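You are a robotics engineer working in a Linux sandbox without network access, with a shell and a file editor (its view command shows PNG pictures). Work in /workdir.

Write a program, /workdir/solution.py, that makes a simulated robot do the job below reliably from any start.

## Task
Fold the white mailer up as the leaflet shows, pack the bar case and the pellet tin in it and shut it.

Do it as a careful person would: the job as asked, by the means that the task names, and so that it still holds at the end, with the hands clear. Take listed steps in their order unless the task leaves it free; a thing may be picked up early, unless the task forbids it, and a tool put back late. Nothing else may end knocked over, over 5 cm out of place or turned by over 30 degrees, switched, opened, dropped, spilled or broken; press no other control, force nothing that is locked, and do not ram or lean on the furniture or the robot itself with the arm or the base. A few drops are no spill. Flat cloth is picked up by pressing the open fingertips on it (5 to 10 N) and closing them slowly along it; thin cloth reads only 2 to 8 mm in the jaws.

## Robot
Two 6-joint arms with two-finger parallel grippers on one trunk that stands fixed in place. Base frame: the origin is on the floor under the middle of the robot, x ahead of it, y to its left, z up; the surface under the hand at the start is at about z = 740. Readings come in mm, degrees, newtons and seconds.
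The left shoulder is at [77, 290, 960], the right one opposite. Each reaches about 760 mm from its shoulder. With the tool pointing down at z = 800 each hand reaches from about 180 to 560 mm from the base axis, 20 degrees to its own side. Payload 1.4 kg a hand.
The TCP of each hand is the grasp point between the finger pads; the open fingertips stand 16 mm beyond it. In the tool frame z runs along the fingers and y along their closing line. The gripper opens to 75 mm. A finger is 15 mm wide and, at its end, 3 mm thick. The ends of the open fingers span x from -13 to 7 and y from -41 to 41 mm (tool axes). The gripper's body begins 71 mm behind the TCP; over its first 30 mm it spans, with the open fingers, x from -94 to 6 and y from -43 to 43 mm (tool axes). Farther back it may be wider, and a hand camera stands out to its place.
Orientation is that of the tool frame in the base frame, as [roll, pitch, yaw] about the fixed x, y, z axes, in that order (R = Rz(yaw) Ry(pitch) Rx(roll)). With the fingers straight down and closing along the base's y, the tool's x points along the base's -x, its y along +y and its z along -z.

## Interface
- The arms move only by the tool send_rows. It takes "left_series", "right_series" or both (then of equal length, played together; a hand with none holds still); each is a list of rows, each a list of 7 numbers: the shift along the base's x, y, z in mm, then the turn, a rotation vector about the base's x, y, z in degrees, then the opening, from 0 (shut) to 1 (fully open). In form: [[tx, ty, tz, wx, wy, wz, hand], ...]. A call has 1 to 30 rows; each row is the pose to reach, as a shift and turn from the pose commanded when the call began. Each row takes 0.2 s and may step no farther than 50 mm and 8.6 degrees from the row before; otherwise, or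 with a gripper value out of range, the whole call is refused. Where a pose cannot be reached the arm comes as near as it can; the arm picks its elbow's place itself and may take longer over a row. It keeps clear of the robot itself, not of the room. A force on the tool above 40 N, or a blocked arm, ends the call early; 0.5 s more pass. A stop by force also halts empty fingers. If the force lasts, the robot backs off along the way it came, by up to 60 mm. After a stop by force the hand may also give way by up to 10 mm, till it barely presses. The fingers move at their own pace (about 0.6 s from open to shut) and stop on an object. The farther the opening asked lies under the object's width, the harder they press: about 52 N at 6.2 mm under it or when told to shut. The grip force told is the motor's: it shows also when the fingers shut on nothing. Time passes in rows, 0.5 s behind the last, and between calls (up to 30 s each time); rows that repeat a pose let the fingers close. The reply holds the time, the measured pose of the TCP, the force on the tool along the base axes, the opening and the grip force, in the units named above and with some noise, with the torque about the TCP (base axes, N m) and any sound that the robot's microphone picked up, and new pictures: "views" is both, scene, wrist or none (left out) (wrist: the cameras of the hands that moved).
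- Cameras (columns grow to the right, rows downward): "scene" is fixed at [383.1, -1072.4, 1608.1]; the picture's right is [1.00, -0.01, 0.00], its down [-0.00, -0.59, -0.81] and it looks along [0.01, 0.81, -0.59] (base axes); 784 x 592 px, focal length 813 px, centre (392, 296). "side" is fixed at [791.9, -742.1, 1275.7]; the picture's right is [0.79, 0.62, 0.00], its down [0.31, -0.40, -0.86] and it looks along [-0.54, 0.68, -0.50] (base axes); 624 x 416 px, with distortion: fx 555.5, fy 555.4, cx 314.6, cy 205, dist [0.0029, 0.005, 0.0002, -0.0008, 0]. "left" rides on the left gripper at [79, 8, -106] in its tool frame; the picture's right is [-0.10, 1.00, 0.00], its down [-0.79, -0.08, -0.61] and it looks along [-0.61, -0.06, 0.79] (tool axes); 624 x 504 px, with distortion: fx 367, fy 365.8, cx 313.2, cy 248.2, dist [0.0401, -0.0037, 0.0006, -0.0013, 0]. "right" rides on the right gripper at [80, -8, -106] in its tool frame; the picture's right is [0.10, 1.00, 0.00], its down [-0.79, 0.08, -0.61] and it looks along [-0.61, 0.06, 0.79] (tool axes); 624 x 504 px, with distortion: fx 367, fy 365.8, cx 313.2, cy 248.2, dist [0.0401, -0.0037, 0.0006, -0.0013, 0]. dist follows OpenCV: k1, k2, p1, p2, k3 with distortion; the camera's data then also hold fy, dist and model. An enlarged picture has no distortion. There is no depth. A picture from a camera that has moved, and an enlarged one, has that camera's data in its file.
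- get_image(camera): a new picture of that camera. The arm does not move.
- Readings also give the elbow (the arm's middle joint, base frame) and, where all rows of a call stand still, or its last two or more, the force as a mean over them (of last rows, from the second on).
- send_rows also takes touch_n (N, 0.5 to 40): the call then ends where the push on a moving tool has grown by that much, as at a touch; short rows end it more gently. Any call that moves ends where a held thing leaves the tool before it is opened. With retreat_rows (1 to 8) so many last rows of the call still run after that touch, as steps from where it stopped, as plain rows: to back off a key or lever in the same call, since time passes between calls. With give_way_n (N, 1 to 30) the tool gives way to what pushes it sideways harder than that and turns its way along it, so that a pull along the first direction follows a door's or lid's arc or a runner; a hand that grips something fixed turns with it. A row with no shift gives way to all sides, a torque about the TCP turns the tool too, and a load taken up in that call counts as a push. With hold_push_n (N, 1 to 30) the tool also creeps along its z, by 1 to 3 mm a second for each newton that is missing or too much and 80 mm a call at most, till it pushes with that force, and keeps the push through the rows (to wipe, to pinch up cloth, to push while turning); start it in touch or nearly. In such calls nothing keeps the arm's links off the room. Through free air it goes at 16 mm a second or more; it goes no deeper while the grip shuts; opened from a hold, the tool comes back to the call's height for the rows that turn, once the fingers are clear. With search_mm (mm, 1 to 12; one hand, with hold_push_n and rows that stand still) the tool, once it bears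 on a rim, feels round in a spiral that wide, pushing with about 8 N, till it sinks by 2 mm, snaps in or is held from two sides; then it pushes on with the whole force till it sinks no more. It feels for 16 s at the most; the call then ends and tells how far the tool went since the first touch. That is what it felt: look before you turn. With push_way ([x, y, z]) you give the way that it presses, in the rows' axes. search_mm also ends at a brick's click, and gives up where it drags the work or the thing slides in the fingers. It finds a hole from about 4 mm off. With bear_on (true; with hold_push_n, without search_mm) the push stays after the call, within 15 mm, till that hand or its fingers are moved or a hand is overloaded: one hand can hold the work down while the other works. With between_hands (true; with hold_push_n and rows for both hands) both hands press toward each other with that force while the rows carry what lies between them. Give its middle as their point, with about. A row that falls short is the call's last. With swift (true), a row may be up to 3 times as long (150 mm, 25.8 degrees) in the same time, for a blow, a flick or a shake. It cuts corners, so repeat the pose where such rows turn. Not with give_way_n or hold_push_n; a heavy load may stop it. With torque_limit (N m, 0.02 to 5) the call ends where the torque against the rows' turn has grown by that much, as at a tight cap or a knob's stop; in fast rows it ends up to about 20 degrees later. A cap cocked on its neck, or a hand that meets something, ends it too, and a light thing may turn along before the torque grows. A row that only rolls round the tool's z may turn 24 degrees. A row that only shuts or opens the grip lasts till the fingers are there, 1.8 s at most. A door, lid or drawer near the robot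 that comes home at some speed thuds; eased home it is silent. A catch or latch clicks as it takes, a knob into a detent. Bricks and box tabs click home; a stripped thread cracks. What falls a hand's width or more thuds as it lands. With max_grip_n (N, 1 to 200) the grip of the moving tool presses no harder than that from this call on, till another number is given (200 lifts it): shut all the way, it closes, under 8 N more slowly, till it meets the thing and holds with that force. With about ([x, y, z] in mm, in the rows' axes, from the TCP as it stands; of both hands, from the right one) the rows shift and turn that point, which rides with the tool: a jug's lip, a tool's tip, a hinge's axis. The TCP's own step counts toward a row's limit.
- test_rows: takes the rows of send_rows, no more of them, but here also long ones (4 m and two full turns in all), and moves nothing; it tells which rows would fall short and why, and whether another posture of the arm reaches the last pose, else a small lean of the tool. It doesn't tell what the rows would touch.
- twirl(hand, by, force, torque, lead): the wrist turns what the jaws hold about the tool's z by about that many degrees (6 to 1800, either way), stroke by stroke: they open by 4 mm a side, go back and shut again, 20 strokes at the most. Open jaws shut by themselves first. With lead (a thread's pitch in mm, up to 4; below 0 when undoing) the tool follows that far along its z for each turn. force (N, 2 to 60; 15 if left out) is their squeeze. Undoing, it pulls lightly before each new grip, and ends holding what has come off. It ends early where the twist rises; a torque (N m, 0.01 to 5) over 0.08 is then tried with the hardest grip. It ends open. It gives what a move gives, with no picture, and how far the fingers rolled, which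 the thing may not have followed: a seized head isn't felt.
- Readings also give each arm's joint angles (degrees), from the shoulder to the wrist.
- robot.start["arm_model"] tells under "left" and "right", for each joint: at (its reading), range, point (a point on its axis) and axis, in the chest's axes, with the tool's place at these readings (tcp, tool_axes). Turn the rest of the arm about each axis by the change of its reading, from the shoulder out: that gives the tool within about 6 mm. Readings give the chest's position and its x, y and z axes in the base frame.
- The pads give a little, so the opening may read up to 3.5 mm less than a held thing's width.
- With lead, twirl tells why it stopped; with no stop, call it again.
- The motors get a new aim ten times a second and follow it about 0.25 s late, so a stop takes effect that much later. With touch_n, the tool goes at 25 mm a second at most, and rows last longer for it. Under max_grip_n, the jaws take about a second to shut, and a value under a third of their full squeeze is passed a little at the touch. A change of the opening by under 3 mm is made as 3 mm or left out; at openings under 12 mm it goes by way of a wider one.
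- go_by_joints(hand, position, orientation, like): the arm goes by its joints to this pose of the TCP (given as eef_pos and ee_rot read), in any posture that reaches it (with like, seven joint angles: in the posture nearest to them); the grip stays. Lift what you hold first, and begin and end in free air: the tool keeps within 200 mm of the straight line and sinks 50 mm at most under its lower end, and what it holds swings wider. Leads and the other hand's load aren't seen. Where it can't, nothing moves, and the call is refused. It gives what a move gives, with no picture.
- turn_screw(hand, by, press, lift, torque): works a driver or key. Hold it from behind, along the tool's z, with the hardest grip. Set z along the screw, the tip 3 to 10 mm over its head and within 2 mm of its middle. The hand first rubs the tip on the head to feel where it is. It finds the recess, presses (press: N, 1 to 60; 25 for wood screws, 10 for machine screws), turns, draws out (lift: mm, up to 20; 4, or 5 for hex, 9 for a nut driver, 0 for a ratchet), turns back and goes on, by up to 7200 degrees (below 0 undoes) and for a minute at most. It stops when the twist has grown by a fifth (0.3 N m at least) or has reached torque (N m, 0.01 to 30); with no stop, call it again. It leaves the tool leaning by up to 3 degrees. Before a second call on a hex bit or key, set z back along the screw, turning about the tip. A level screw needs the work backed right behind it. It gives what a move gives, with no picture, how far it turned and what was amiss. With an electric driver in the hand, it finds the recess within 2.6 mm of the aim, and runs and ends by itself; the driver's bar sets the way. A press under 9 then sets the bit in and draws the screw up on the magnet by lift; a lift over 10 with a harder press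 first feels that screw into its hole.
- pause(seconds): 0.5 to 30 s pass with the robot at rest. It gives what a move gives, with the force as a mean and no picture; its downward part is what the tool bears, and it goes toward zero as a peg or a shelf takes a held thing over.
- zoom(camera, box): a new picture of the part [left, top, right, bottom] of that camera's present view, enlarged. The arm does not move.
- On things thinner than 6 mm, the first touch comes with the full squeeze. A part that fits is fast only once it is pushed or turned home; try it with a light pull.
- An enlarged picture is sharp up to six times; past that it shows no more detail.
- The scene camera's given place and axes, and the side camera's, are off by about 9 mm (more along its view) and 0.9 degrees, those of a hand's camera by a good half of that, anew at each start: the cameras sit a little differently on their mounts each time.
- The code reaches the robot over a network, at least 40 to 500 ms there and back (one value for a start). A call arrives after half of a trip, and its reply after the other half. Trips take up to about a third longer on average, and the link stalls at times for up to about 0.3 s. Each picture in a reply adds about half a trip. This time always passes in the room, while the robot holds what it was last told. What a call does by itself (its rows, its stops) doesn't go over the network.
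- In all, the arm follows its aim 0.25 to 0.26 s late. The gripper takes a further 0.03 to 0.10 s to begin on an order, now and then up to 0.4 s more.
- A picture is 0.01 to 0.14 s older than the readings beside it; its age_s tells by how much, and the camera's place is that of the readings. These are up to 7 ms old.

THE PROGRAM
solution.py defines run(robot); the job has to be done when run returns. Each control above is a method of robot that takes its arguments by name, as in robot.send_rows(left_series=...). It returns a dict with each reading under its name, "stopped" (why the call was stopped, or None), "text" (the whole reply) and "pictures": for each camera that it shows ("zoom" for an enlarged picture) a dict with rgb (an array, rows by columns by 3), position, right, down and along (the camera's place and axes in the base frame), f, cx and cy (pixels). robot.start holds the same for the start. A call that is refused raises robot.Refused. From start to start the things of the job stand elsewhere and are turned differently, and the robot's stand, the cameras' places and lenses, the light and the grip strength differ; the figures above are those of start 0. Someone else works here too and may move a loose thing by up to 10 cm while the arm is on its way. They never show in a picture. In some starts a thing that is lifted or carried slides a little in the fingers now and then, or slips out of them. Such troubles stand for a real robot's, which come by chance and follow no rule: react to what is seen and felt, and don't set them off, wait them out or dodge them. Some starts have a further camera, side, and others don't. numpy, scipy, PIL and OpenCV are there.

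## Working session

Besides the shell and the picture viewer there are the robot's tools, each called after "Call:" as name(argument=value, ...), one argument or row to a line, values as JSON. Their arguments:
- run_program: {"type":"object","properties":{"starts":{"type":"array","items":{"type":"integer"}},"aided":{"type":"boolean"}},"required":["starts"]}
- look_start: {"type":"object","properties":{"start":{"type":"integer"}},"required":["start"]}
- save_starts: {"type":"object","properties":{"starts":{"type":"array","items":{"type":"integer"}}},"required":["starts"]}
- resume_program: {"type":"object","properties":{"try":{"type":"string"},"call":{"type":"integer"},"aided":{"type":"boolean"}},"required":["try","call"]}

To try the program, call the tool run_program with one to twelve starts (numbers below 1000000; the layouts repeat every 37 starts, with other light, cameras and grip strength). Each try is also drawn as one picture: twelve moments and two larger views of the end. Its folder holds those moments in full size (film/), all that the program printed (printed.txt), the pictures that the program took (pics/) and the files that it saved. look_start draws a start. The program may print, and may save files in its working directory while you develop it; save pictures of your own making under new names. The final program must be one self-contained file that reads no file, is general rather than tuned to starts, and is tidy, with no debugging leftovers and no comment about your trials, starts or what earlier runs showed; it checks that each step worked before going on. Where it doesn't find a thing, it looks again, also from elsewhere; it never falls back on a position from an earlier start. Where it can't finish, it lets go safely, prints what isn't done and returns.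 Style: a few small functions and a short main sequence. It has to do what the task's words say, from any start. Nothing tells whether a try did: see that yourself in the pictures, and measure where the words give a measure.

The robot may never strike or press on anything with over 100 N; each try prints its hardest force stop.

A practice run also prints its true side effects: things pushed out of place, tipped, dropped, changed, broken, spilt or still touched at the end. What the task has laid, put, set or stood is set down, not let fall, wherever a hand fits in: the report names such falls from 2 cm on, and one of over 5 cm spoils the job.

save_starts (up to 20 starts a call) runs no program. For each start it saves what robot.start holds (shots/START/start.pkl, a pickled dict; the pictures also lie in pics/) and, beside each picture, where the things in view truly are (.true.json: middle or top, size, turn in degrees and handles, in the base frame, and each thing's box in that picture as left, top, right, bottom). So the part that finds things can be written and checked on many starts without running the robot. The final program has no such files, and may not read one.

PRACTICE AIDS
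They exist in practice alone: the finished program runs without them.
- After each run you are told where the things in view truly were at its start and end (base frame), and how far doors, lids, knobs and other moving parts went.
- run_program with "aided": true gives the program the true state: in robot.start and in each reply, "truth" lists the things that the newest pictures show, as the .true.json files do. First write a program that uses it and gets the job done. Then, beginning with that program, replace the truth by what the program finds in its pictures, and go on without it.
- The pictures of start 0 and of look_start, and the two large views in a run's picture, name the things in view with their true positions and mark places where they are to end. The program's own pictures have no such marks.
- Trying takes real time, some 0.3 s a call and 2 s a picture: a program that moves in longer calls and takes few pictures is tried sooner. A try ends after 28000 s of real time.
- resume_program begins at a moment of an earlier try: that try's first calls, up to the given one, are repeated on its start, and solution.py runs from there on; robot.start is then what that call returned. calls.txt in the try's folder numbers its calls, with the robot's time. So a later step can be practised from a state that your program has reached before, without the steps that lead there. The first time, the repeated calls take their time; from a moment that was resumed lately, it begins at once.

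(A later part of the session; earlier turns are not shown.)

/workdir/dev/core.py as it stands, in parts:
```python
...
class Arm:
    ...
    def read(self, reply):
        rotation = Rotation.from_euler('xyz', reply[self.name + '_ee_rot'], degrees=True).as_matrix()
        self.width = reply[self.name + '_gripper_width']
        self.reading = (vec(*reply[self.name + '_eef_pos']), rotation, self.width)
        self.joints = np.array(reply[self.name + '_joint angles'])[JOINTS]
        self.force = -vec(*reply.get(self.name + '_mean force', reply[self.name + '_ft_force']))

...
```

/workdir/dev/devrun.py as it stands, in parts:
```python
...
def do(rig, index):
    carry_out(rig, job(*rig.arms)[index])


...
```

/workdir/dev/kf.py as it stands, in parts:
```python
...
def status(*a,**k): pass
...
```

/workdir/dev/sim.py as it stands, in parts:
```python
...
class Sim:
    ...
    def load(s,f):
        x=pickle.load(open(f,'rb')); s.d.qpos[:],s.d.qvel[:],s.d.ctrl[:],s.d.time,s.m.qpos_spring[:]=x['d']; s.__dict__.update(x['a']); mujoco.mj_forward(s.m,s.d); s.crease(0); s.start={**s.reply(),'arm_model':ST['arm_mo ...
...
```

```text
truly, at the end (base frame, mm): white mailer middle [349.0, 16.0, 741.0], turned -89.0 degrees; bar case middle [380.0, 15.0, 751.0], turned -89.0 degrees; white mailer inside top [353.0, 16.0, 743.0], turned -89.0 degrees; pellet tin middle [332.0, 6.0, 751.0], turned -31.0 degrees; white mailer right wall top middle [351.0, -79.0, 803.0], turned to 82.2 degrees (shut 90.0, open 0.0); white mailer left wall top middle [347.0, 111.0, 803.0], turned to 81.0 degrees (shut 90.0, open 0.0); white mailer right lid wing middle [352.0, -66.0, 778.0], turned to 101.7 degrees (shut 90.0, open 0.0); white mailer left lid wing middle [348.0, 99.0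, 778.0], turned to 101.7 degrees (shut 90.0, open 0.0); white mailer right outer wall middle [351.0, -82.0, 772.0], turned to 89.6 degrees (shut 90.0, open 0.0); white mailer right inner wall middle [351.0, -75.0, 773.0], turned to 97.0 degrees (shut 90.0, open 0.0); white mailer left outer wall middle [347.0, 115.0, 772.0], turned to 89.6 degrees (shut 90.0, open 0.0); white mailer left inner wall middle [347.0, 108.0, 774.0], turned to 98.2 degrees (shut 90.0, open 0.0); white mailer left back ear middle [376.0, 112.0, 770.0], turned to 89.5 degrees (shut 90.0, open 0.0); white mailer right back ear middle [381.0, -78.0, 770.0], turned to 89.5 degrees (shut 90.0, open 0.0); white mailer right front ear middle [321.0, -80.0, 771.0], turned to 89.5 degrees (shut 90.0, open 0.0); white mailer left front ear middle [316.0, 111.0, 771.0], turned to 89.5 degrees (shut 90.0, open 0.0)
truly, parts that move: white mailer front wall turns from 90 (shut) to 0 (open) degrees: 0 at the start, 0 to 149 on the way, 89.3 at the end; white mailer left front ear turns from 90 (shut) to 0 (open) degrees: -0 at the start, -36.7 to 172 on the way, 89.5 at the end; white mailer left wall top turns from 90 (shut) to 0 (open) degrees: 0 at the start, 0 to 99.3 on the way, 81 at the end; white mailer left inner wall turns from 90 (shut) to 0 (open) degrees: 0 at the start, 0 to 108.5 on the way, 98.2 at the end; white mailer left outer wall turns from 90 (shut) to 0 (open) degrees: -0 at the start, -0.1 to 90.4 on the way, 89.6 at the end; white mailer right front ear turns from 90 (shut) to 0 (open) degrees: -0 at the start, -36.7 to 172 on the way, 89.5 at the end; white mailer left back ear turns from 90 (shut) to 0 (open) degrees: 0 at the start, -29.7 to 170.8 on the way, 89.5 at the end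; white mailer right outer wall turns from 90 (shut) to 0 (open) degrees: -0 at the start, -0.1 to 90.4 on the way, 89.6 at the end
Trying to pack the pellet tin, a move was stopped in row 8 (right hand): the held thing left the tool.

start 172: the program ran to its end; ended at 746 s after 298 calls; force stops 0; side effects: none; picture: runs/043_start172/film.png
truly, at the start (base frame, mm): white mailer middle [345.0, -67.0, 741.0], turned -90.0 degrees; bar case middle [478.0, 192.0, 748.0], turned -89.0 degrees; white mailer inside top [349.0, -66.0, 743.0], turned -90.0 degrees; pellet tin middle [399.0, -358.0, 748.0], turned -109.0 degrees; white mailer left front ear middle [261.0, 51.0, 741.0], turned to -0.0 degrees (shut 90.0, open 0.0); white mailer left outer wall middle [344.0, 62.0, 741.0], turned to -0.0 degrees (shut 90.0, open 0.0); white mailer left wall top middle [344.0, 96.0, 741.0], turned to 0.0 degrees (shut 90.0, open 0.0); white mailer left inner wall middle [343.0, 130.0, 741.0], turned to 0.0 degrees (shut 90.0, open 0.0); white mailer front wall middle [261.0, -67.0, 741.0], turned to 0.0 degrees (shut 90.0, open 0.0); white mailer left back ear middle [427.0, 53.0, 741.0], turned to 0.0 degrees (shut 90.0, open 0.0); white mailer back wall middle [430.0, -66.0, 741.0], turned to -0.0 degrees (shut 90.0, open 0.0); white mailer right front ear middle [263.0, -186.0, 741.0], turned to -0.0 degrees (shut 90.0, open 0.0); white mailer left lid wing middle [512.0, 44.0, 741.0], turned to 0.0 degrees (shut 90.0, open 0.0); white mailer right outer wall middle [346.0, -196.0, 741.0], turned to -0.0 degrees (shut 90.0, open 0.0); white mailer lid middle [513.0, -65.0, 741.0], turned to -0.0 degrees (shut 90.0, open 0.0); white mailer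 right back ear middle [429.0, -185.0, 741.0], turned to 0.0 degrees (shut 90.0, open 0.0)
truly, at the end (base frame, mm): white mailer middle [352.0, 5.0, 741.0], turned -91.0 degrees; bar case middle [382.0, 0.0, 751.0], turned -91.0 degrees; white mailer inside top [356.0, 5.0, 743.0], turned -91.0 degrees; pellet tin middle [335.0, 3.0, 751.0], turned -100.0 degrees; white mailer left wall top middle [353.0, 100.0, 803.0], turned to 80.6 degrees (shut 90.0, open 0.0); white mailer right wall top middle [350.0, -90.0, 803.0], turned to 81.2 degrees (shut 90.0, open 0.0); white mailer left lid wing middle [354.0, 87.0, 778.0], turned to 101.7 degrees (shut 90.0, open 0.0); white mailer right lid wing middle [352.0, -78.0, 778.0], turned to 101.7 degrees (shut 90.0, open 0.0); white mailer left outer wall middle [353.0, 103.0, 772.0], turned to 89.6 degrees (shut 90.0, open 0.0); white mailer left inner wall middle [353.0, 96.0, 774.0], turned to 98.6 degrees (shut 90.0, open 0.0); white mailer right outer wall middle [350.0, -94.0, 772.0], turned to 89.6 degrees (shut 90.0, open 0.0); white mailer right inner wall middle [350.0, -86.0, 774.0], turned to 98.0 degrees (shut 90.0, open 0.0); white mailer left back ear middle [382.0, 100.0, 770.0], turned to 89.5 degrees (shut 90.0, open 0.0); white mailer right back ear middle [380.0, -91.0, 770.0], turned to 89.5 degrees (shut 90.0, open 0.0); white mailer left front ear middle [322.0, 100.0, 771.0], turned to 89.5 degrees (shut 90.0, open 0.0); white mailer right front ear middle [320.0, -90.0, 771.0], turned to 89.5 degrees (shut 90.0, open 0.0)
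truly, parts that move: white mailer left front ear turns from 90 (shut) to 0 (open) degrees: -0 at the start, -30.9 to 172 on the way, 89.5 at the end; white mailer left outer wall turns from 90 (shut) to 0 (open) degrees: -0 at the start, -0.2 to 90.4 on the way, 89.6 at the end; white mailer left wall top turns from 90 (shut) to 0 (open) degrees: 0 at the start, 0 to 92.1 on the way, 80.6 at the end; white mailer left inner wall turns from 90 (shut) to 0 (open) degrees: 0 at the start, 0 to 109 on the way, 98.6 at the end; white mailer front wall turns from 90 (shut) to 0 (open) degrees: 0 at the start, 0 to 147.7 on the way, 89.3 at the end; white mailer left back ear turns from 90 (shut) to 0 (open) degrees: 0 at the start, -25.6 to 172 on the way, 89.5 at the end; white mailer back wall turns from 90 (shut) to 0 (open) degrees: -0 at the start, -0.2 to 145.6 on the way, 91.1 at the end; white mailer right front ear turns from 90 (shut) to 0 (open) degrees: -0 at the start, -30.9 to 171.6 on the way, 89.5 at the end

start 174: the program ran to its end; ended at 1016 s after 377 calls; force stops 0; side effects: none; picture: runs/043_start174/film.png
truly, at the start (base frame, mm): white mailer middle [379.0, 64.0, 741.0], turned -99.0 degrees; bar case middle [326.0, 379.0, 748.0], turned 152.0 degrees; white mailer inside top [383.0, 64.0, 743.0], turned -99.0 degrees; pellet tin middle [451.0, -179.0, 748.0], turned 127.0 degrees; white mailer left front ear middle [315.0, 194.0, 741.0], turned to -0.0 degrees (shut 90.0, open 0.0); white mailer left outer wall middle [399.0, 192.0, 741.0], turned to -0.0 degrees (shut 90.0, open 0.0); white mailer left wall top middle [404.0, 225.0, 741.0], turned to 0.0 degrees (shut 90.0, open 0.0); white mailer left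 inner wall middle [410.0, 258.0, 741.0], turned to 0.0 degrees (shut 90.0, open 0.0); white mailer front wall middle [296.0, 77.0, 741.0], turned to 0.0 degrees (shut 90.0, open 0.0); white mailer left back ear middle [480.0, 168.0, 741.0], turned to 0.0 degrees (shut 90.0, open 0.0); white mailer back wall middle [463.0, 51.0, 741.0], turned to -0.0 degrees (shut 90.0, open 0.0); white mailer left lid wing middle [562.0, 146.0, 741.0], turned to 0.0 degrees (shut 90.0, open 0.0); white mailer right front ear middle [278.0, -40.0, 741.0], turned to -0.0 degrees (shut 90.0, open 0.0); white mailer lid middle [544.0, 38.0, 741.0], turned to -0.0 degrees (shut 90.0, open 0.0); white mailer right outer wall middle [359.0, -63.0, 741.0], turned to -0.0 degrees (shut 90.0, open 0.0); white mailer right back ear middle [443.0, -66.0, 741.0], turned to 0.0 degrees (shut 90.0, open 0.0)
truly, at the end (base frame, mm): white mailer middle [378.0, 15.0, 741.0], turned -83.0 degrees; bar case middle [407.0, 27.0, 751.0], turned 97.0 degrees; white mailer inside top [382.0, 15.0, 743.0], turned -83.0 degrees; pellet tin middle [360.0, 8.0, 751.0], turned 118.0 degrees; white mailer right wall top middle [389.0, -80.0, 803.0], turned to 81.5 degrees (shut 90.0, open 0.0); white mailer left wall top middle [366.0, 109.0, 802.0], turned to 92.2 degrees (shut 90.0, open 0.0); white mailer right lid wing middle [389.0, -67.0, 778.0], turned to 101.9 degrees (shut 90.0, open 0.0); white mailer right outer wall middle [390.0, -83.0, 772.0], turned to 89.6 degrees (shut 90.0, open 0.0); white mailer right inner wall middle [389.0, -76.0, 774.0], turned to 97.8 degrees (shut 90.0, open 0.0); white mailer right front ear middle [359.0, -83.0, 771.0], turned to 89.5 degrees (shut 90.0, open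 0.0); white mailer left lid wing middle [369.0, 97.0, 778.0], turned to 102.0 degrees (shut 90.0, open 0.0); white mailer right back ear middle [419.0, -76.0, 770.0], turned to 89.5 degrees (shut 90.0, open 0.0); white mailer left outer wall middle [366.0, 113.0, 772.0], turned to 89.6 degrees (shut 90.0, open 0.0); white mailer left back ear middle [396.0, 113.0, 770.0], turned to 89.5 degrees (shut 90.0, open 0.0); white mailer left inner wall middle [367.0, 106.0, 772.0], turned to 87.1 degrees (shut 90.0, open 0.0); white mailer left front ear middle [336.0, 106.0, 771.0], turned to 89.5 degrees (shut 90.0, open 0.0)
truly, parts that move: white mailer left front ear turns from 90 (shut) to 0 (open) degrees: -0 at the start, -27.9 to 170.7 on the way, 89.5 at the end; white mailer left outer wall turns from 90 (shut) to 0 (open) degrees: -0 at the start, -0.1 to 90.4 on the way, 89.6 at the end; white mailer left wall top turns from 90 (shut) to 0 (open) degrees: 0 at the start, 0 to 96.5 on the way, 92.2 at the end; white mailer left inner wall turns from 90 (shut) to 0 (open) degrees: 0 at the start, 0 to 109.4 on the way, 87.1 at the end; white mailer front wall turns from 90 (shut) to 0 (open) degrees: 0 at the start, 0 to 147 on the way, 89.3 at the end; white mailer left back ear turns from 90 (shut) to 0 (open) degrees: 0 at the start, -23.2 to 171.5 on the way, 89.5 at the end; white mailer back wall turns from 90 (shut) to 0 (open) degrees: -0 at the start, -0.2 to 144.7 on the way, 91 at the end; white mailer left lid wing turns from 90 (shut) to 0 (open) degrees: 0 at the start, 0 to 172 on the way, 102 at the end

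start 178: the program ran to its end; ended at 770 s after 304 calls; force stops 0; side effects: none; picture: runs/043_start178/film.png
truly, at the start (base frame, mm): white mailer middle [458.0, 61.0, 741.0], turned -119.0 degrees; bar case middle [624.0, 416.0, 748.0], turned -138.0 degrees; white mailer inside top [461.0, 59.0, 743.0], turned -119.0 degrees; pellet tin middle [681.0, -180.0, 748.0], turned -73.0 degrees; white mailer right inner wall middle [363.0, -111.0, 741.0], turned to 0.0 degrees (shut 90.0, open 0.0); white mailer left front ear middle [442.0, 205.0, 741.0], turned to -0.0 degrees (shut 90.0, open 0.0); white mailer right wall top middle [379.0, -82.0, 741.0], turned to 0.0 degrees (shut 90.0, open 0.0)
truly, at the end (base frame, mm): white mailer middle [368.0, 2.0, 741.0], turned -90.0 degrees; bar case middle [399.0, 2.0, 751.0], turned 90.0 degrees; white mailer inside top [372.0, 2.0, 743.0], turned -90.0 degrees; pellet tin middle [351.0, -2.0, 751.0], turned -82.0 degrees; white mailer left wall top middle [368.0, 97.0, 803.0], turned to 80.8 degrees (shut 90.0, open 0.0); white mailer right wall top middle [369.0, -93.0, 803.0], turned to 81.0 degrees (shut 90.0, open 0.0); white mailer left lid wing middle [369.0, 84.0, 778.0], turned to 101.8 degrees (shut 90.0, open 0.0); white mailer right lid wing middle [370.0, -81.0, 778.0], turned to 101.8 degrees (shut 90.0, open 0.0); white mailer left outer wall middle [367.0, 100.0, 772.0], turned to 89.6 degrees (shut 90.0, open 0.0); white mailer left inner wall middle [368.0, 93.0, 774.0], turned to 98.4 degrees (shut 90.0, open 0.0); white mailer right outer wall middle [369.0, -97.0, 772.0], turned to 89.6 degrees (shut 90.0, open 0.0); white mailer right inner wall middle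 [369.0, -90.0, 774.0], turned to 98.2 degrees (shut 90.0, open 0.0); white mailer left back ear middle [397.0, 97.0, 770.0], turned to 89.5 degrees (shut 90.0, open 0.0); white mailer right back ear middle [398.0, -93.0, 770.0], turned to 89.5 degrees (shut 90.0, open 0.0); white mailer left front ear middle [337.0, 97.0, 771.0], turned to 89.5 degrees (shut 90.0, open 0.0); white mailer right front ear middle [338.0, -94.0, 771.0], turned to 89.5 degrees (shut 90.0, open 0.0)
truly, parts that move: white mailer right inner wall turns from 90 (shut) to 0 (open) degrees: 0 at the start, 0 to 111.2 on the way, 98.2 at the end; white mailer left front ear turns from 90 (shut) to 0 (open) degrees: -0 at the start, -37.2 to 172 on the way, 89.5 at the end; white mailer right wall top turns from 90 (shut) to 0 (open) degrees: 0 at the start, 0 to 98.4 on the way, 81 at the end; white mailer front wall turns from 90 (shut) to 0 (open) degrees: 0 at the start, 0 to 149.1 on the way, 89.3 at the end; white mailer right back ear turns from 90 (shut) to 0 (open) degrees: 0 at the start, -29.9 to 168.5 on the way, 89.5 at the end; white mailer left outer wall turns from 90 (shut) to 0 (open) degrees: -0 at the start, -0.1 to 90.4 on the way, 89.6 at the end; white mailer right outer wall turns from 90 (shut) to 0 (open) degrees: -0 at the start, -0.5 to 90.4 on the way, 89.6 at the end; white mailer left wall top turns from 90 (shut) to 0 (open) degrees: 0 at the start, 0 to 96.8 on the way, 80.8 at the end

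start 180: the program ran to its end; ended at 706 s after 299 calls; force stops 0; side effects: none; picture: runs/043_start180/film.png
truly, at the start (base frame, mm): white mailer middle [377.0, -52.0, 741.0], turned 52.0 degrees; bar case middle [637.0, 322.0, 748.0], turned -12.0 degrees; white mailer inside top [374.0, -50.0, 743.0], turned 52.0 degrees; pellet tin middle [435.0, -285.0, 748.0], turned -128.0 degrees; white mailer left inner wall middle [255.0, -206.0, 741.0], turned to 0.0 degrees (shut 90.0, open 0.0); white mailer left front ear middle [368.0, -197.0, 741.0], turned to -0.0 degrees (shut 90.0, open 0.0); white mailer right lid wing middle [314.0, 138.0, 741.0], turned to 0.0 degrees (shut 90.0, open 0.0); white mailer left wall top middle [275.0, -180.0, 741.0], turned to 0.0 degrees (shut 90.0, open 0.0); white mailer left outer wall middle [297.0, -153.0, 741.0], turned to -0.0 degrees (shut 90.0, open 0.0)
truly, at the end (base frame, mm): white mailer middle [357.0, -10.0, 741.0], turned -95.0 degrees; bar case middle [387.0, -11.0, 751.0], turned -95.0 degrees; white mailer inside top [361.0, -10.0, 743.0], turned -95.0 degrees; pellet tin middle [339.0, -10.0, 751.0], turned -137.0 degrees; white mailer left wall top middle [364.0, 85.0, 803.0], turned to 80.6 degrees (shut 90.0, open 0.0); white mailer right wall top middle [349.0, -105.0, 803.0], turned to 81.3 degrees (shut 90.0, open 0.0); white mailer left lid wing middle [365.0, 72.0, 778.0], turned to 101.5 degrees (shut 90.0, open 0.0); white mailer right lid wing middle [351.0, -92.0, 778.0], turned to 101.7 degrees (shut 90.0, open 0.0); white mailer left outer wall middle [365.0, 88.0, 772.0], turned to 89.6 degrees (shut 90.0, open 0.0); white mailer left inner wall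 middle [364.0, 81.0, 774.0], turned to 98.7 degrees (shut 90.0, open 0.0); white mailer right outer wall middle [349.0, -108.0, 772.0], turned to 89.6 degrees (shut 90.0, open 0.0); white mailer right inner wall middle [349.0, -101.0, 774.0], turned to 97.9 degrees (shut 90.0, open 0.0); white mailer left back ear middle [394.0, 82.0, 770.0], turned to 89.5 degrees (shut 90.0, open 0.0); white mailer right back ear middle [379.0, -107.0, 770.0], turned to 89.5 degrees (shut 90.0, open 0.0); white mailer left front ear middle [334.0, 87.0, 771.0], turned to 89.5 degrees (shut 90.0, open 0.0); white mailer right front ear middle [319.0, -102.0, 771.0], turned to 89.5 degrees (shut 90.0, open 0.0)
truly, parts that move: white mailer left inner wall turns from 90 (shut) to 0 (open) degrees: 0 at the start, 0 to 111.1 on the way, 98.7 at the end; white mailer left front ear turns from 90 (shut) to 0 (open) degrees: -0 at the start, -27.9 to 169.6 on the way, 89.5 at the end; white mailer right lid wing turns from 90 (shut) to 0 (open) degrees: 0 at the start, -1.1 to 172 on the way, 101.7 at the end; white mailer left wall top turns from 90 (shut) to 0 (open) degrees: 0 at the start, 0 to 98.2 on the way, 80.6 at the end; white mailer left outer wall turns from 90 (shut) to 0 (open) degrees: -0 at the start, -0.2 to 90.4 on the way, 89.6 at the end; white mailer right back ear turns from 90 (shut) to 0 (open) degrees: 0 at the start, -21 to 168.1 on the way, 89.5 at the end; white mailer left back ear turns from 90 (shut) to 0 (open) degrees: 0 at the start, -21 to 171.9 on the way, 89.5 at the end; white mailer lid turns from 90 (shut) to 0 (open) degrees: -0 at the start, -47.9 to 91.5 on the way, 91.5 at the end
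```

```bash
cd /workdir/runs; for s in 148 151 164 166 167 171 172 174 178 180; do echo -n "$s: "; awk '/^==/{printf "%d ", $2-p; p=$2}' 043_start$s/status.txt; echo; done; echo; awk '/do\(rig,16\)/{f=1} f' 043_start151/status.txt | cut -c1-200; echo; awk '/do\(rig,15\)/{f=1} /do\(rig,16\)/{f=0} f' 043_start166/status.txt | cut -c1-200
```

```text
148: 16 15 14 11 24 22 9 12 12 28 21 18 8 18 10 31 15 17 
151: 16 22 14 11 24 22 9 12 12 28 21 18 8 18 10 15 15 52 
164: 16 14 14 11 24 21 9 12 12 28 21 17 8 18 10 15 15 17 
166: 16 14 14 11 24 21 9 12 12 28 21 18 8 18 10 30 36 32 
167: 16 14 14 11 24 22 9 12 12 28 26 17 8 18 10 15 15 17 
171: 16 14 14 11 24 22 9 12 12 28 21 17 8 44 10 30 15 17 
172: 16 14 14 11 24 21 9 12 12 28 22 17 8 18 10 30 15 17 
174: 16 14 14 11 46 21 9 12 12 33 27 25 8 18 10 69 15 17 
178: 16 14 19 11 24 22 9 12 12 28 22 17 8 18 10 30 15 17 
180: 16 14 14 11 24 22 9 12 12 28 22 17 8 18 10 30 15 17 

== 275 do(rig,16)
lid: lid26 BW91 TF82 RLW41 RWT86 RIW93 @p6,-18,10 | L -188,76,130 e -2,-2,-2 F -0,0,1 | R -3,-46,139 e -3,5,4 F 0,0,-4 w69
lid: at327,26,-82 lid18 TF99 @p5,-17,10 | L 3,57,41 e -1,-1,-1 F 1,-3,1 | R -4,-33,131 e -4,19,9 F -1,2,-4 w63
trouble:
astray ['BW', 'FW', 'LOW', 'RBE', 'ROW'] 138 254: at310,23,-84 lid5 TF56 @b12,28,10,-1 @p6,-19,10
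seen: box 318,15,-86 FW90 BW88 lid9 TF55 RFE90 RBE84 RLW102 ROW90 RWT74 RIW85 LFE91 LBE83 LLW102 LOW89 LWT73 LIW85 |
gripped: at308,23,-84 FW90 lid2 @b12,29,10,-1 | L -4,-56,27 e -4,-2,-2 F 0,-0,-0 w3
carried: box 360,0,-90 FW90 BW88 lid9 TF55 RFE90 RBE84 RLW102 ROW90 RWT74 RIW85 LFE91 LBE83 LLW102 LOW89 LWT73 LIW85 | at347,7,-88 @b13,30,10,-1 @p5,-18,11 | L -2,-58,29 e -2,-4,-1 F -1,-0,1 w3
astray ['RLW', 'lid'] 332 353: lid-4 TF51 @b12,29,10,-2 @p5,-18,10
seen: box 355,-0,-90 FW90 BW89 lid-3 TF50 RFE90 RBE83 RLW42 ROW89 RWT73 RIW85 LFE91 LBE83 LLW102 LOW90 LWT72 LIW84 |
gripped: at346,8,-88 LIW97 BW90 RLW42 @b13,29,10,-1 @p5,-19,10 | L -46,-10,4 e -1,-3,1 F 1,1,-15 | R 106,39,114 e 1,-3,-5 F -0,1,-1 w2
rolled: FW89 BW89 RLW89 | R 85,29,116 e -2,-5,-3 F 0,1,0 w2
let go: RLW46 | R 151,4,156 e -0,-2,-2 F 1,-0,0 w45
pinched: lid-2 BW90 RLW172 | R 51,49,116 e 0,-3,-2 F -2,1,-0 w7
let go: lid-4 RLW102 | R 131,18,152 e -1,-0,-0 F -0,1,1
seen: box 353,-0,-90 FW89 BW88 TF49 RFE90 RBE83 RLW103 ROW89 RWT72 RIW85 LFE91 LBE83 LLW102 LOW90 LWT72 LIW84 | @b12,29,10,-1
lid: lid40 BW91 TF69 | L -185,76,133 e 1,-2,1 F -0,1,-0 | R -2,-51,136 e -2,0,1 F 1,0,-1 w69
lid: at345,8,-88 lid42 TF84 @b13,29,10,-1 @p6,-18,10 | L 4,57,42 e -0,-1,-0 F -0,-0,1 | R -1,-50,122 e -1,2,1 F 1,-1,-1 w64
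lid: lid45 TF94 | R -0,-47,113 e -0,-1,1 F 1,1,-3 w57
lid: lid47 TF111 | R -0,-40,103 e -0,-0,1 F 1,1,-3 w50
lid: at345,8,-87 lid51 TF116 @b14,28,10,-2 | L 3,54,41 e -1,-4,-1 F 2,-4,0 | R 0,-38,96 e 0,-6,1 F -0,4,-5 w44
lid: at345,7,-87 lid62 @b13,28,10,-1 @p5,-18,10 | R 1,-43,78 e 1,-7,-3 F -1,5,-2 w44
lid: at345,6,-86 FW90 lid72 @b12,29,10,-1 @p5,-17,10 | R 3,-43,61 e 3,-4,-2 F -0,7,-6 w44
lid: at342,5,-85 FW89 lid92 TF88 @b13,29,10,-1 @p4,-17,10 | L -187,77,131 e -1,-1,-1 F -0,0,0 | R 5,-10,64 e 5,-3,0 F -1,2,-17 w54
astray ['FW', 'LFE'] 294 357:
seen: box 349,-4,-87 FW90 BW91 lid89 TF89 RFE90 RBE85 RLW103 ROW93 RWT74 RIW85 LFE86 LBE85 LLW102 LOW94 LWT73 LIW85 |
== 327 do(rig,17)

== 266 do(rig,15)
trouble: at432,107,-83 RWT87 RIW93 LLW1 RLW39 lid-0 TF54 @b4,28,10,-1 @p2,-20,10 | L -111,47,112 e 0,-3,-5 F 0,0,-0 | R -1,41,55 e -46,48,52 F -4,6,-27
astray ['BW', 'FW', 'LBE', 'LFE', 'LLW', 'LOW', 'RBE', 'RLW', 'ROW', 'TF', 'lid'] -195 -176: BW90 lid-3 TF49 @b5,28,10,-1
met 65/603:
astray ['FW', 'RLW', 'ROW', 'lid'] 126 213:
seen: box 442,98,276 FW89 BW95 lid-10 TF51 RFE89 RBE84 RLW53 ROW83 RWT74 RIW85 LFE89 LBE84 LLW-5 LOW86 LWT72 LIW85 | | L -63,-76,253 e 1,-1,-2 F -0,0,0
gripped: at434,107,-83 FW90 RIW92 @b5,27,10,0 @p1,-21,10 | L 0,-55,27 e 0,-1,-3 F 0,0,-0 w3
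carried: box 360,0,270 FW89 BW95 lid-10 TF51 RFE89 RBE84 RLW53 ROW83 RWT74 RIW85 LFE89 LBE84 LLW-5 LOW86 LWT72 LIW85 | at356,11,-88 | L 0,-54,29 e 0,1,-1 F 1,1,-1 w3
astray ['FW', 'LFE', 'RFE', 'RLW', 'lid'] 305 337: at355,12,-88 @b5,28,10,-1 @p1,-20,10
seen: box 362,6,271 FW90 BW92 lid-7 TF49 RFE83 RBE84 RLW38 ROW86 RWT71 RIW84 LFE84 LBE84 LOW86 LWT70 LIW84 |
gripped: LLW-0 @b5,27,10,0 @p1,-21,10 | L -110,58,114 e 1,0,-3 F 0,0,0 w2 | R 48,-9,3 e 3,-2,0 F -1,2,-15
rolled: LLW88 lid-5 | L -83,33,119 e 4,-0,-0 F 1,2,-2 w2
let go: LLW43 | L -149,8,158 e 2,1,-1 F -1,-1,0 w46
pinched: at354,12,-87 LLW172 @b5,28,10,-1 @p2,-20,10 | L -53,50,116 e -2,-1,-2 F 2,1,-0 w7
let go: LLW102 | L -130,18,153 e 1,-0,-0 F -0,-0,1
astray ['LOW'] 350 353: @b5,27,10,-1
seen: box 361,4,272 FW90 BW89 TF48 RFE83 RBE83 RLW39 ROW87 RWT70 RIW84 LFE85 LBE83 LLW102 LOW86 LWT69 LIW84 |
```

```bash
cd /workdir/runs; for s in 148 151 166 172 174 180; do echo "--- $s"; awk '/do\(rig,14\)/{f=1} /do\(rig,15\)/{f=0} f' 043_start$s/status.txt | sed -E 's/ @[bp][-0-9,]+//g; s/ (RFE|RBE|ROW|RWT|RIW|LFE|LBE|LOW|LWT|LIW)[0-9]+//g' | cut -c1-170; done
```

```text
--- 148
== 238 do(rig,14)
gripped: BW90 | R 110,64,117 e -1,-2,1 F -0,-0,-0 w2
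rolled: BW89 lid-13 RLW89 | R 86,44,125 e -0,1,3 F -2,0,0 w2
let go: RLW44 | R 150,20,162 e -0,-1,-1 F 0,-1,-0 w46
pinched: at357,8,-85 FW90 BW91 lid-1 TF48 | L -48,-7,4 e -3,-0,1 F 1,0,-16 | R 54,68,115 e 3,8,-2 F -1,-1,-0
let go: at346,3,-92 FW89 lid-8 | L -46,-11,4 e -1,-4,1 F 1,2,-16 | R 132,39,158 e 0,-2,-1 F 1,0,0
astray ['FW', 'LFE', 'LOW'] 301 306: TF54
seen: box 345,8,269 FW89 BW91 lid-8 TF54 RLW43 |
gripped: RLW43 | R 105,42,115 e 1,-1,-4 F -1,0,-0 w2
rolled: BW90 RLW87 | R 85,36,122 e -2,0,2 F -5,1,-1 w3
let go: at345,3,-91 lid-10 RLW46 | L -44,-9,5 e 1,-2,2 F 0,-1,-21 w1 | R 150,8,162 e -1,-3,1 F 0,1,0 w45
pinched: at349,7,-88 BW91 lid-6 TF52 RLW172 | R 55,56,118 e 4,2,0 F -3,-0,-0 w7
let go: lid-10 RLW102 | R 131,21,155 e -1,-1,1 F 0,0,0
astray ['BW', 'FW', 'LBE', 'LFE', 'LOW'] 305 313: box 345,7,269 FW89 BW91 lid-8 TF54 RLW43 |
seen: box 347,10,272 FW89 BW90 lid-9 TF52 RLW102 |
--- 151
== 245 do(rig,14)
gripped: at332,23,-82 | L -47,-10,4 e -2,-3,1 F 1,1,-17 | R 110,65,116 e -0,-0,-0 F -0,-0,-0 w2
rolled: lid-12 RLW88 | R 85,43,124 e -2,1,3 F -3,2,-3 w2
let go: lid-14 BW90 RLW43 | R 151,20,164 e -0,-0,0 F 0,-1,0 w45
pinched: at336,27,-80 lid-3 BW91 TF50 | L -49,-7,4 e -4,-0,1 F 1,-0,-16 | R 56,65,116 e 5,5,-2 F -1,-1,0
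let go: at331,24,-83 FW88 lid0 | L -47,-9,4 e -2,-2,1 F 1,1,-17 | R 133,42,161 e 2,1,2 F 1,2,-0
astray ['FW', 'LFE'] 352 352: at330,24,-83 TF53
seen: box 338,16,-85 FW90 BW92 TF53 RLW102 |
--- 166
== 236 do(rig,14)
gripped: at345,9,-84 lid-12 | R 105,68,123 e -6,3,7 F -0,-0,-0 w2
rolled: RLW88 TF47 | R 83,49,130 e -4,8,8 F -2,2,-2 w2
let go: RLW43 | R 145,29,170 e -5,8,6 F -1,-1,1 w46
pinched: at349,11,-82 BW91 lid-3 | L -46,-8,5 e -1,-1,2 F 3,3,-21 | R 48,73,124 e -3,13,7 F -1,-1,0
let go: at346,9,-84 | R 127,48,165 e -5,8,5 F 0,-1,1
astray ['FW', 'LFE', 'LOW'] 293 300: at346,10,-84 TF50
seen: box 353,3,275 FW89 BW92 lid-5 TF51 RLW44 |
gripped: at348,5,-84 TF54 | L -43,-7,5 e 2,-0,2 F 2,2,-19 | R 98,48,125 e -6,11,6 F -0,0,-0 w2
rolled: at347,6,-85 tilt5 BW88 RLW80 t5 t5 | L -44,-7,8 e 1,0,5 F 5,5,-25 | R 79,47,140 e -8,16,21 F -8,3,-5 w6
let go: at346,6,-86 tilt0 BW90 RLW43 lid-8 | L -44,-8,5 e 1,-1,2 F 2,2,-21 | R 145,12,162 e -6,9,5 F 1,0,0 w46
pinched: at356,13,-79 BW91 lid10 TF52 | L -47,-4,6 e -2,3,3 F 1,0,-20 | R 50,64,123 e -1,15,5 F -2,-0,-0
let go: at347,7,-85 lid19 | L -45,-7,5 e 0,0,2 F 3,1,-19 | R 127,24,157 e -5,9,5 F 1,-0,0
astray ['FW', 'LFE', 'LOW'] 296 297: at347,8,-85 lid3
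seen: box 353,1,274 FW90 BW90 lid5 TF52 RLW101 |
--- 172
== 236 do(rig,14)
gripped: FW90 BW90 RLW-0 | R 111,64,114 e 1,-1,-2 F -0,-1,-0 w2
rolled: lid-12 RLW87 | R 84,40,122 e -2,-2,1 F -2,1,-2 w2
let go: RLW43 | R 151,18,161 e 1,-3,-3 F -0,-1,0 w45
pinched: at364,11,-86 BW91 lid-0 | L -49,-9,3 e -4,-2,-0 F 1,1,-16 | R 56,68,116 e 5,8,-1 F -2,-1,-0
let go: at353,7,-93 FW89 lid-8 | L -48,-13,2 e -3,-6,-1 F 1,2,-16 | R 135,38,155 e 3,-3,-5 F 1,0,0
seen: box 348,11,268 FW89 BW91 lid-8 TF53 RLW43 LLW10 |
gripped: RLW42 | L -45,-13,3 e -0,-6,-0 F 2,3,-17 | R 106,40,114 e 2,-4,-5 F -0,0,-1 w2
rolled: BW90 RLW88 | R 86,30,116 e -1,-5,-4 F -1,2,-1 w2
let go: RLW45 | R 151,8,159 e 1,-2,-2 F 1,-1,-0 w45
pinched: lid-6 RLW172 | R 54,52,115 e 3,-2,-2 F -2,0,-0 w7
let go: lid-11 RLW102 | R 133,21,152 e 1,-1,-2 F 0,0,0
seen: box 348,11,268 FW89 BW88 lid-8 TF51 RLW103 LLW11 |
--- 174
== 276 do(rig,14)
gripped: BW90 | R 111,63,115 e 0,-3,-2 F -0,0,0 w2
rolled: BW89 lid-11 RLW87 | R 84,40,123 e -2,-2,2 F -1,1,-2 w2
let go: at359,4,-87 RLW43 | L -48,-4,8 e -3,3,5 F -0,-2,-15 | R 153,19,161 e 2,-2,-3 F 1,-1,-1 w45
pinched: at360,8,-86 FW90 BW91 lid-1 | L -51,-5,6 e -6,2,3 F -0,-0,-15 | R 52,63,116 e 1,3,-2 F -1,-1,-0
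let go: at348,6,-95 FW89 lid-4 | L -51,-7,6 e -6,-0,3 F 1,2,-13 | R 132,34,156 e 1,-2,-2 F 0,1,1
seen: box 347,0,263 FW89 BW92 lid-5 TF52 RLW44 |
gripped: | L -47,-3,7 e -2,4,4 F -1,-1,-16 | R 105,36,117 e 1,-3,-1 F -0,-0,-0 w2
rolled: at349,6,-95 BW90 RLW87 | R 84,28,119 e -3,-4,-0 F -1,1,0 w2
let go: RLW46 | R 149,2,155 e -2,-3,-3 F -0,-1,-1 w45
pinched: at371,21,-81 RLW105 | R 53,53,113 e 2,3,-5 F -2,0,-0
let go: lid-10 RLW61 | R 132,14,148 e 0,-2,-4 F 1,1,0
astray ['BW', 'FW', 'LLW', 'LOW', 'RBE', 'RFE', 'RLW', 'ROW', 'TF', 'lid'] -74 -49:
met 225/685:
seen: box 370,15,278 FW90 BW91 lid-12 TF53 RLW62 |
gripped: RLW60 | L -46,-5,7 e -1,2,4 F -1,-0,-15 | R 97,43,119 e -1,-1,-2 F -0,1,-0 w2
rolled: BW89 RLW86 | R 84,40,123 e -3,-1,1 F -3,2,-2 w2
let go: BW90 lid-12 RLW49 | R 152,17,159 e 2,-3,-5 F 1,-1,1 w46
pinched: at384,35,-72 FW90 RLW112 | L -50,-4,6 e -5,3,3 F 1,1,-17 | R 58,61,112 e 7,2,-5 F -4,-0,-0
let go: at386,37,-70 RLW66 | R 131,29,152 e -1,-2,-4 F 0,1,-0
astray ['LOW'] 233 332:
seen: box 384,31,289 FW92 BW90 lid-14 TF53 RLW66 |
gripped: at392,39,-70 | L -2,-48,31 e -2,5,1 F 0,0,-0 w3
carried: box 360,0,270 FW92 BW90 lid-14 TF53 RLW66 | at368,9,-88 | L -3,-49,32 e -3,4,2 F 0,0,0 w3
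seen: box 366,3,271 FW90 BW90 lid-13 TF52 RLW66 |
gripped: RLW64 | L -48,-2,8 e -3,5,5 F -0,-0,-15 | R 97,42,118 e 0,-2,-3 F 0,0,0 w2
rolled: RLW87 | R 85,39,120 e -1,-3,-2 F -1,1,1 w2
let go: RLW53 | R 151,16,161 e 1,-4,-3 F -0,-1,0 w45
pinched: at376,16,-83 tilt2 BW91 lid-9 RLW172 | L -49,-3,7 e -4,4,4 F 1,1,-16 | R 59,70,117 e 8,10,-0 F -4,-1,-0 w5
let go: at376,16,-82 tilt0 RLW102 | R 135,29,155 e 3,-3,-2 F -1,-2,-0
astray ['LOW'] 306 298:
seen: box 374,10,276 FW90 BW90 lid-8 TF51 RLW102 |
--- 180
== 237 do(rig,14)
gripped: RLW-0 BW90 | R 111,65,115 e -0,-1,-2 F -0,-1,0 w2
rolled: at367,-8,-91 RLW88 lid-12 | R 86,41,122 e -0,-2,0 F -2,3,-1 w2
let go: at368,-8,-91 RLW43 | R 151,19,162 e 1,-3,-2 F 1,-1,-1 w45
pinched: at369,-7,-90 RLW42 lid-2 BW91 | R 52,64,119 e 1,4,2 F -1,-1,-0
let go: at360,-9,-98 lid-7 FW89 | L -43,-12,4 e 2,-5,1 F 2,3,-17 | R 134,39,157 e 2,-1,-3 F 0,0,0
seen: box 351,3,-95 FW89 BW91 lid-8 TF51 RLW43 LLW11 | at360,-9,-97
gripped: RLW43 FW90 | R 106,40,115 e 2,-3,-4 F -0,-0,-0 w2
rolled: RLW88 BW90 | R 86,31,118 e -1,-4,-2 F -2,1,-0 w2
let go: RLW45 | R 151,8,157 e 0,-2,-3 F 0,-1,1 w45
pinched: at361,-8,-97 RLW172 lid-5 | R 55,53,116 e 4,-0,-2 F -2,0,-1 w6
let go: RLW102 lid-11 | R 133,20,152 e 1,-1,-2 F 0,-0,-0
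seen: box 352,4,-94 FW90 BW88 lid-8 TF50 RLW102 LLW12 |
```

```bash
cd /workdir/dev; cat > wl.py <<'E'
"""wl.py glob : the lid's true lean through the wing steps"""
import sys,glob,pickle,re
for f in sorted(sum((glob.glob(f'../runs/{g}*/status.txt') for g in sys.argv[1:]),[])):
    L=open(f).read().split('\n'); lid=bw=0; out=[]; on=False; W={'RLW':0,'LLW':0}; bel=None
    for l in L:
        tag=l.split(':')[0]; body=l.split(':',1)[-1]
        if ' box ' in l and '|' in body:
            b,body=body.split('|',1); m=re.search(r'lid(-?\d+)',b); bel=int(m[1]) if m else 0
        if m:=re.search(r' lid(-?\d+)',body): lid=int(m[1])
        for k in W:
            if m:=re.search(k+r'(-?\d+)',body): W[k]=int(m[1])
        if 'do(rig,13)' in l: on=True; out.append(f'[{lid}]')
        if 'do(rig,16)' in l: break
        if on and tag in('rolled','let go','seen','pinched'):
            e=re.findall(r'([LR]) [-\d,]+ e (-?\d+),(-?\d+)',l)
            out.append({'rolled':f'r{lid}','let go':f'g{lid}'+(f'(e{e[-1][2]})' if e and 'w4' in l else ''),'pinched':f'p{lid}','seen':f'S{lid}/{bel} {W["RLW"]},{W["LLW"]} |'}[tag])
    print(f[8:20],*out[:24])
E
python3 wl.py 036 038 043
```

```text
036_start10/ [-20] r-42 g-26(e-1) S-23/-25 0,0 | r-12 g-12(e2) p-12 g-17 S-17/-17 102,0 | r-12 g-12(e2) p-12 g-18 S-18/-16 102,102 |
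036_start13/ [-19] r-40 g-24(e-4) S-21/-23 0,0 | r-12 g-12(e1) p-12 g-16 S-16/-16 102,0 | r-12 g-12(e-2) p-12 g-16 S-16/-12 102,102 |
036_start21/ [-18] r-41 g-26(e-1) S-22/-25 -1,0 | r-12 g-12(e0) p-12 g-18 S-18/-19 102,0 | r-13 g-13(e-1) p-11 g-17 S-17/-16 102,102 |
036_start28/ [-15] r-40 g-22(e-4) S-18/-21 0,11 | r-12 g-12(e-2) p-12 g-14 S-14/-14 102,11 | r-14 g-14(e-4) p-12 g-15 S-15/-11 102,102 |
036_start29/ [-20] r-40 g-26(e-2) S-24/-26 0,0 | r-13 g-13(e-1) p-13 g-19 S-19/-19 102,0 | r-14 g-14(e-1) p-14 g-20 S-20/-20 102,102 |
036_start31/ [-18] r-42 g-25(e-1) S-22/-23 -1,0 | r-12 g-14(e1) p-14 g-19 S-19/-19 102,0 | r-11 g-11(e7) p-13 g-18 S-18/-16 102,102 |
036_start34/ [-18] r-38 g-24(e-7) S-19/-22 -1,10 | r-12 g-12(e-2) p-12 g-15 S-15/-16 102,10 | r-11 g-11(e-2) p-11 g-15 S-15/-13 102,102 |
036_start35/ [-19] r-41 g-26(e-2) S-23/-25 -1,0 | r-14 g-14(e-1) p-12 g-20 S-20/-21 102,0 | r-12 g-14(e-1) p-11 g-17 S-17/-15 102,102 |
036_start36/ [-20] r-43 g-27(e-3) S-24/-26 0,0 | r-13 g-15(e-0) p-13 g-19 S-19/-20 102,0 | r-13 g-15(e-1) p-12 g-18 S-18/-16 102,102 |
036_start6/s
038_start115 [-21] r-43 g-28(e3) S-28/-31 1,0 | r-13 g-18(e5) p-13 g-23 S-23/-26 102,0 | r-13 g-18(e7) p-12 g-23 S-23/-22 102,102 |
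043_start148 [-16] r-42 g-27(e-2) S-22/-24 0,0 | r-13 g-13(e-1) p-1 g-8 S-8/-8 44,0 | r-8 g-10(e-3) p-6 g-10 S-10/-9 102,0 | r-10 g-10(e-7) p-6 g-11 S-11/-7 102,102 |
043_start151 [-18] r-43 g-27(e-3) S-24/-26 0,0 | r-12 g-14(e-0) p-3 g0 S0/0 43,0 | r0 g0(e-0) p2 g-5 S-5/-3 43,102 |
043_start164 [-17] r-40 g-25(e-0) S-23/-26 0,0 | r-13 g-13(e-0) p-11 g-17 S-17/-18 102,0 | r-11 g-14(e-1) p-12 g-17 S-17/-16 102,102 |
043_start166 [-16] r-44 g-25(e5) S-20/-23 -1,0 | r-12 g-12(e8) p-3 g-3 S-3/-5 43,0 | r-3 g-8(e9) p10 g19 S3/5 43,0 | S-3/-10 39,1 | S-3/-7 39,1 | r-5 g-5(e1) p-5 g-5 S-5/0 39,102 |
043_start167 [-19] r-39 g-24(e-3) S-24/-27 1,0 | r-13 g-15(e0) p-10 g-19 S-19/-20 102,0 | r-12 g-15(e6) p-13 g-19 S-19/-18 102,102 |
043_start171 [-22] r-43 g-27(e-2) S-22/-24 -1,0 | r-12 g-12(e1) p-2 g-10 S-10/-9 43,0 | r-10 g-10(e-0) p-8 g-15 S-15/-15 102,0 | r-12 g-12(e-1) p-12 g-15 S-15/-12 102,102 |
043_start172 [-17] r-39 g-24(e-5) S-18/-21 -1,11 | r-12 g-12(e-3) p0 g-8 S-8/-8 43,11 | r-8 g-8(e-2) p-6 g-11 S-11/-8 102,11 | r-11 g-11(e-1) p-9 g-13 S-13/-9 102,102 |
043_start174 [-13] r-38 g-22(e-6) S-14/-16 -1,3 | r-11 g-11(e-2) p-1 g-4 S-4/-5 43,3 | r-4 g-4(e-3) p-4 g-10 S-10/-12 61,3 | r-10 g-12(e-3) p-12 g-12 S-12/-14 66,3 | S-12/-13 66,3 | r-12 g-12(e-4) p-9 g-9
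043_start178 [-18] r-40 g-24(e-4) S-21/-24 0,7 | r-13 g-13(e-2) p-1 g-9 S-9/-9 42,7 | r-9 g-9(e-2) p-7 g-13 S-13/-12 102,7 | r-13 g-13(e-1) p-11 g-16 S-16/-14 102,102 |
043_start180 [-14] r-37 g-22(e-3) S-17/-18 -1,12 | r-12 g-12(e-3) p-2 g-7 S-7/-8 42,12 | r-7 g-7(e-2) p-5 g-11 S-11/-8 102,12 | r-11 g-11(e-1) p-8 g-13 S-13/-10 102,102 |
```

```bash
cd /workdir/dev; cat > ce.py <<'E'
"""ce.py glob : command minus reading at each checkpoint, and stops"""
import sys,glob,pickle
exec(''.join(open(f).read() for f in('core.py',)))
for f in sorted(sum((glob.glob(f'../runs/{g}*/log.pkl') for g in sys.argv[1:]),[])):
    log,states=pickle.load(open(f,'rb'))[:2]; ev=[]
    for name,k,r,n in log:
        if r.get('stopped'): ev.append((n,'STOP('+r['stopped'].split('hand): ')[0][-6:]+r['stopped'].split('hand): ')[-1][4:9]+')'))
    for n,s in states.items():
        s=pickle.loads(s); t=[]
        for a in s['arms']: t.append(','.join(f'{x:.0f}' for x in a['reading'][0]-a['command'][0]))
        ev.append((n,'/'.join(t)))
    print(f[8:20],*[e for _,e in sorted(ev)])
E
python3 ce.py 038 043_start16 043_start148 043_start174 043_start171; python3 - <<'E'
import pickle
log=pickle.load(open('/workdir/runs/043_start166/log.pkl','rb'))[0]
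for name,k,r,n in log:
    if r.get('stopped'): print(n,r['stopped'][:300])
E
```

```text
038_start115 -2,-1,-6/-1,1,-3 -1,0,1/-1,2,-2 -1,-0,2/-1,-1,-3 1,1,-2/3,-0,-1 1,0,-5/2,0,-2 1,-0,-4/0,-0,-2 -0,1,-0/-2,2,-3 -1,-2,-2/-1,-0,-3 1,1,-3/-2,3,1 -1,1,0/3,2,4 8,-5,4/3,6,3 7,-8,-1/4,1,5 6,-7,-0/2,2,3 8,-4,4/4,5,-0 8,-6,4/4,2,3 6,-6,5/6,3,-1 8,-3,2/5,2,3 9,-5,2/2,4,0
043_start148 -2,-0,-4/-0,0,-4 -0,1,-4/-0,1,-2 0,1,-3/-0,0,-1 -0,1,-0/2,0,-1 0,0,-2/1,-1,-3 -0,1,-4/0,-0,-4 -2,-1,-4/-2,-0,-4 -0,-0,-0/-0,-0,-3 1,1,-3/-1,2,-0 -0,-2,-1/-1,0,-1 -2,2,0/-2,-0,-1 -1,-3,-7/1,-1,-4 0,-0,-3/0,1,-2 -1,-1,-2/-0,2,-3 -1,-2,1/0,-0,0 STOP((left force) -8,5,-5/0,1,-2 -7,4,-8/-2,3,1 -6,4,-9/-2,2,-4
043_start164 1,1,-4/1,-0,-5 1,2,-4/1,0,-4 1,1,-3/-1,-1,0 2,0,-2/1,-2,-0 0,0,-4/-0,-0,-2 -0,0,-4/0,1,-3 -0,0,-1/-0,2,-3 -3,-1,-2/0,0,-3 0,0,-3/-1,1,-0 -3,-1,-1/-0,0,0 -1,-1,-1/-3,0,-0 -1,-2,-5/0,-0,-1 -1,-1,-4/0,-0,-2 0,1,-4/-0,1,-2 -2,-1,-1/-0,0,-0 -2,-1,1/1,-0,-3 0,-1,-4/-1,1,1 1,-0,-2/-1,2,-3
043_start166 -0,1,-4/0,-0,-5 0,3,-4/0,0,-3 0,2,-3/-1,-1,-2 2,0,-0/0,-2,-1 -0,-0,-4/0,-0,-4 1,0,-4/-1,-0,-3 -1,1,-1/-1,1,-1 -1,-1,0/-1,-0,-3 -0,0,-3/-3,0,-2 -2,0,-1/7,7,6 11,-7,7/7,7,5 -1,-1,-4/8,5,3 -1,-2,-3/7,6,5 -0,-0,-4/8,6,3 -1,-1,-2/9,6,6 -2,-0,-1/9,5,3 1,-0,-5/-0,-2,1 2,-0,-3/1,0,-3
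043_start167 -1,1,-2/3,1,-6 0,2,-1/2,2,-5 0,2,-1/2,-0,0 2,2,-2/-1,-3,-0 -1,-1,-4/1,-2,-1 0,1,-5/-1,1,-3 -0,0,-1/-0,2,-3 -3,-1,0/1,-1,-4 -2,1,-1/-2,-0,-0 -1,0,0/-2,-0,-0 6,-3,6/-4,1,1 2,-5,3/-1,1,-2 6,-5,1/0,1,-2 6,-4,5/0,-1,-4 4,-7,2/-0,-1,0 2,-5,4/-1,0,-4 7,-2,2/-2,4,-3 8,-3,2/-2,1,-3
043_start171 1,-0,-4/1,1,-3 0,1,-1/1,1,-3 1,1,-0/-1,0,-3 0,1,1/-1,-2,-1 -2,0,-4/1,-0,-4 -1,-1,-3/0,0,-5 -2,-2,-3/-1,-0,-1 -2,-1,-1/-0,-0,-3 0,-0,-4/0,0,-0 -1,-2,2/-1,-0,-0 -1,-1,-1/-1,-0,-2 -1,-3,-4/-1,-2,-2 -1,-2,-4/-1,0,1 STOP(right held ) -0,1,-4/1,0,-3 -1,0,1/1,0,1 -1,-1,-0/-1,-0,-4 0,1,-4/-2,-0,0 2,0,-1/-1,1,-5
043_start174 1,0,-5/2,1,-7 0,2,-3/2,2,-6 0,2,-2/3,-3,-2 3,1,-1/0,-1,-1 -0,-1,-2/1,1,-5 -0,-1,-3/0,0,-2 -1,2,-1/-2,1,-3 0,-1,1/-1,0,-4 2,1,-4/-0,2,2 -1,-2,3/-1,1,-0 STOP((left held ) 5,2,3/-3,-1,-2 4,-2,1/-3,-1,-5 8,-0,1/-1,-0,-4 6,4,2/-2,-1,-4 9,4,3/-3,-1,-3 4,-1,7/-3,-1,-3 7,1,1/-5,4,-4 8,1,3/-4,-2,-5
```

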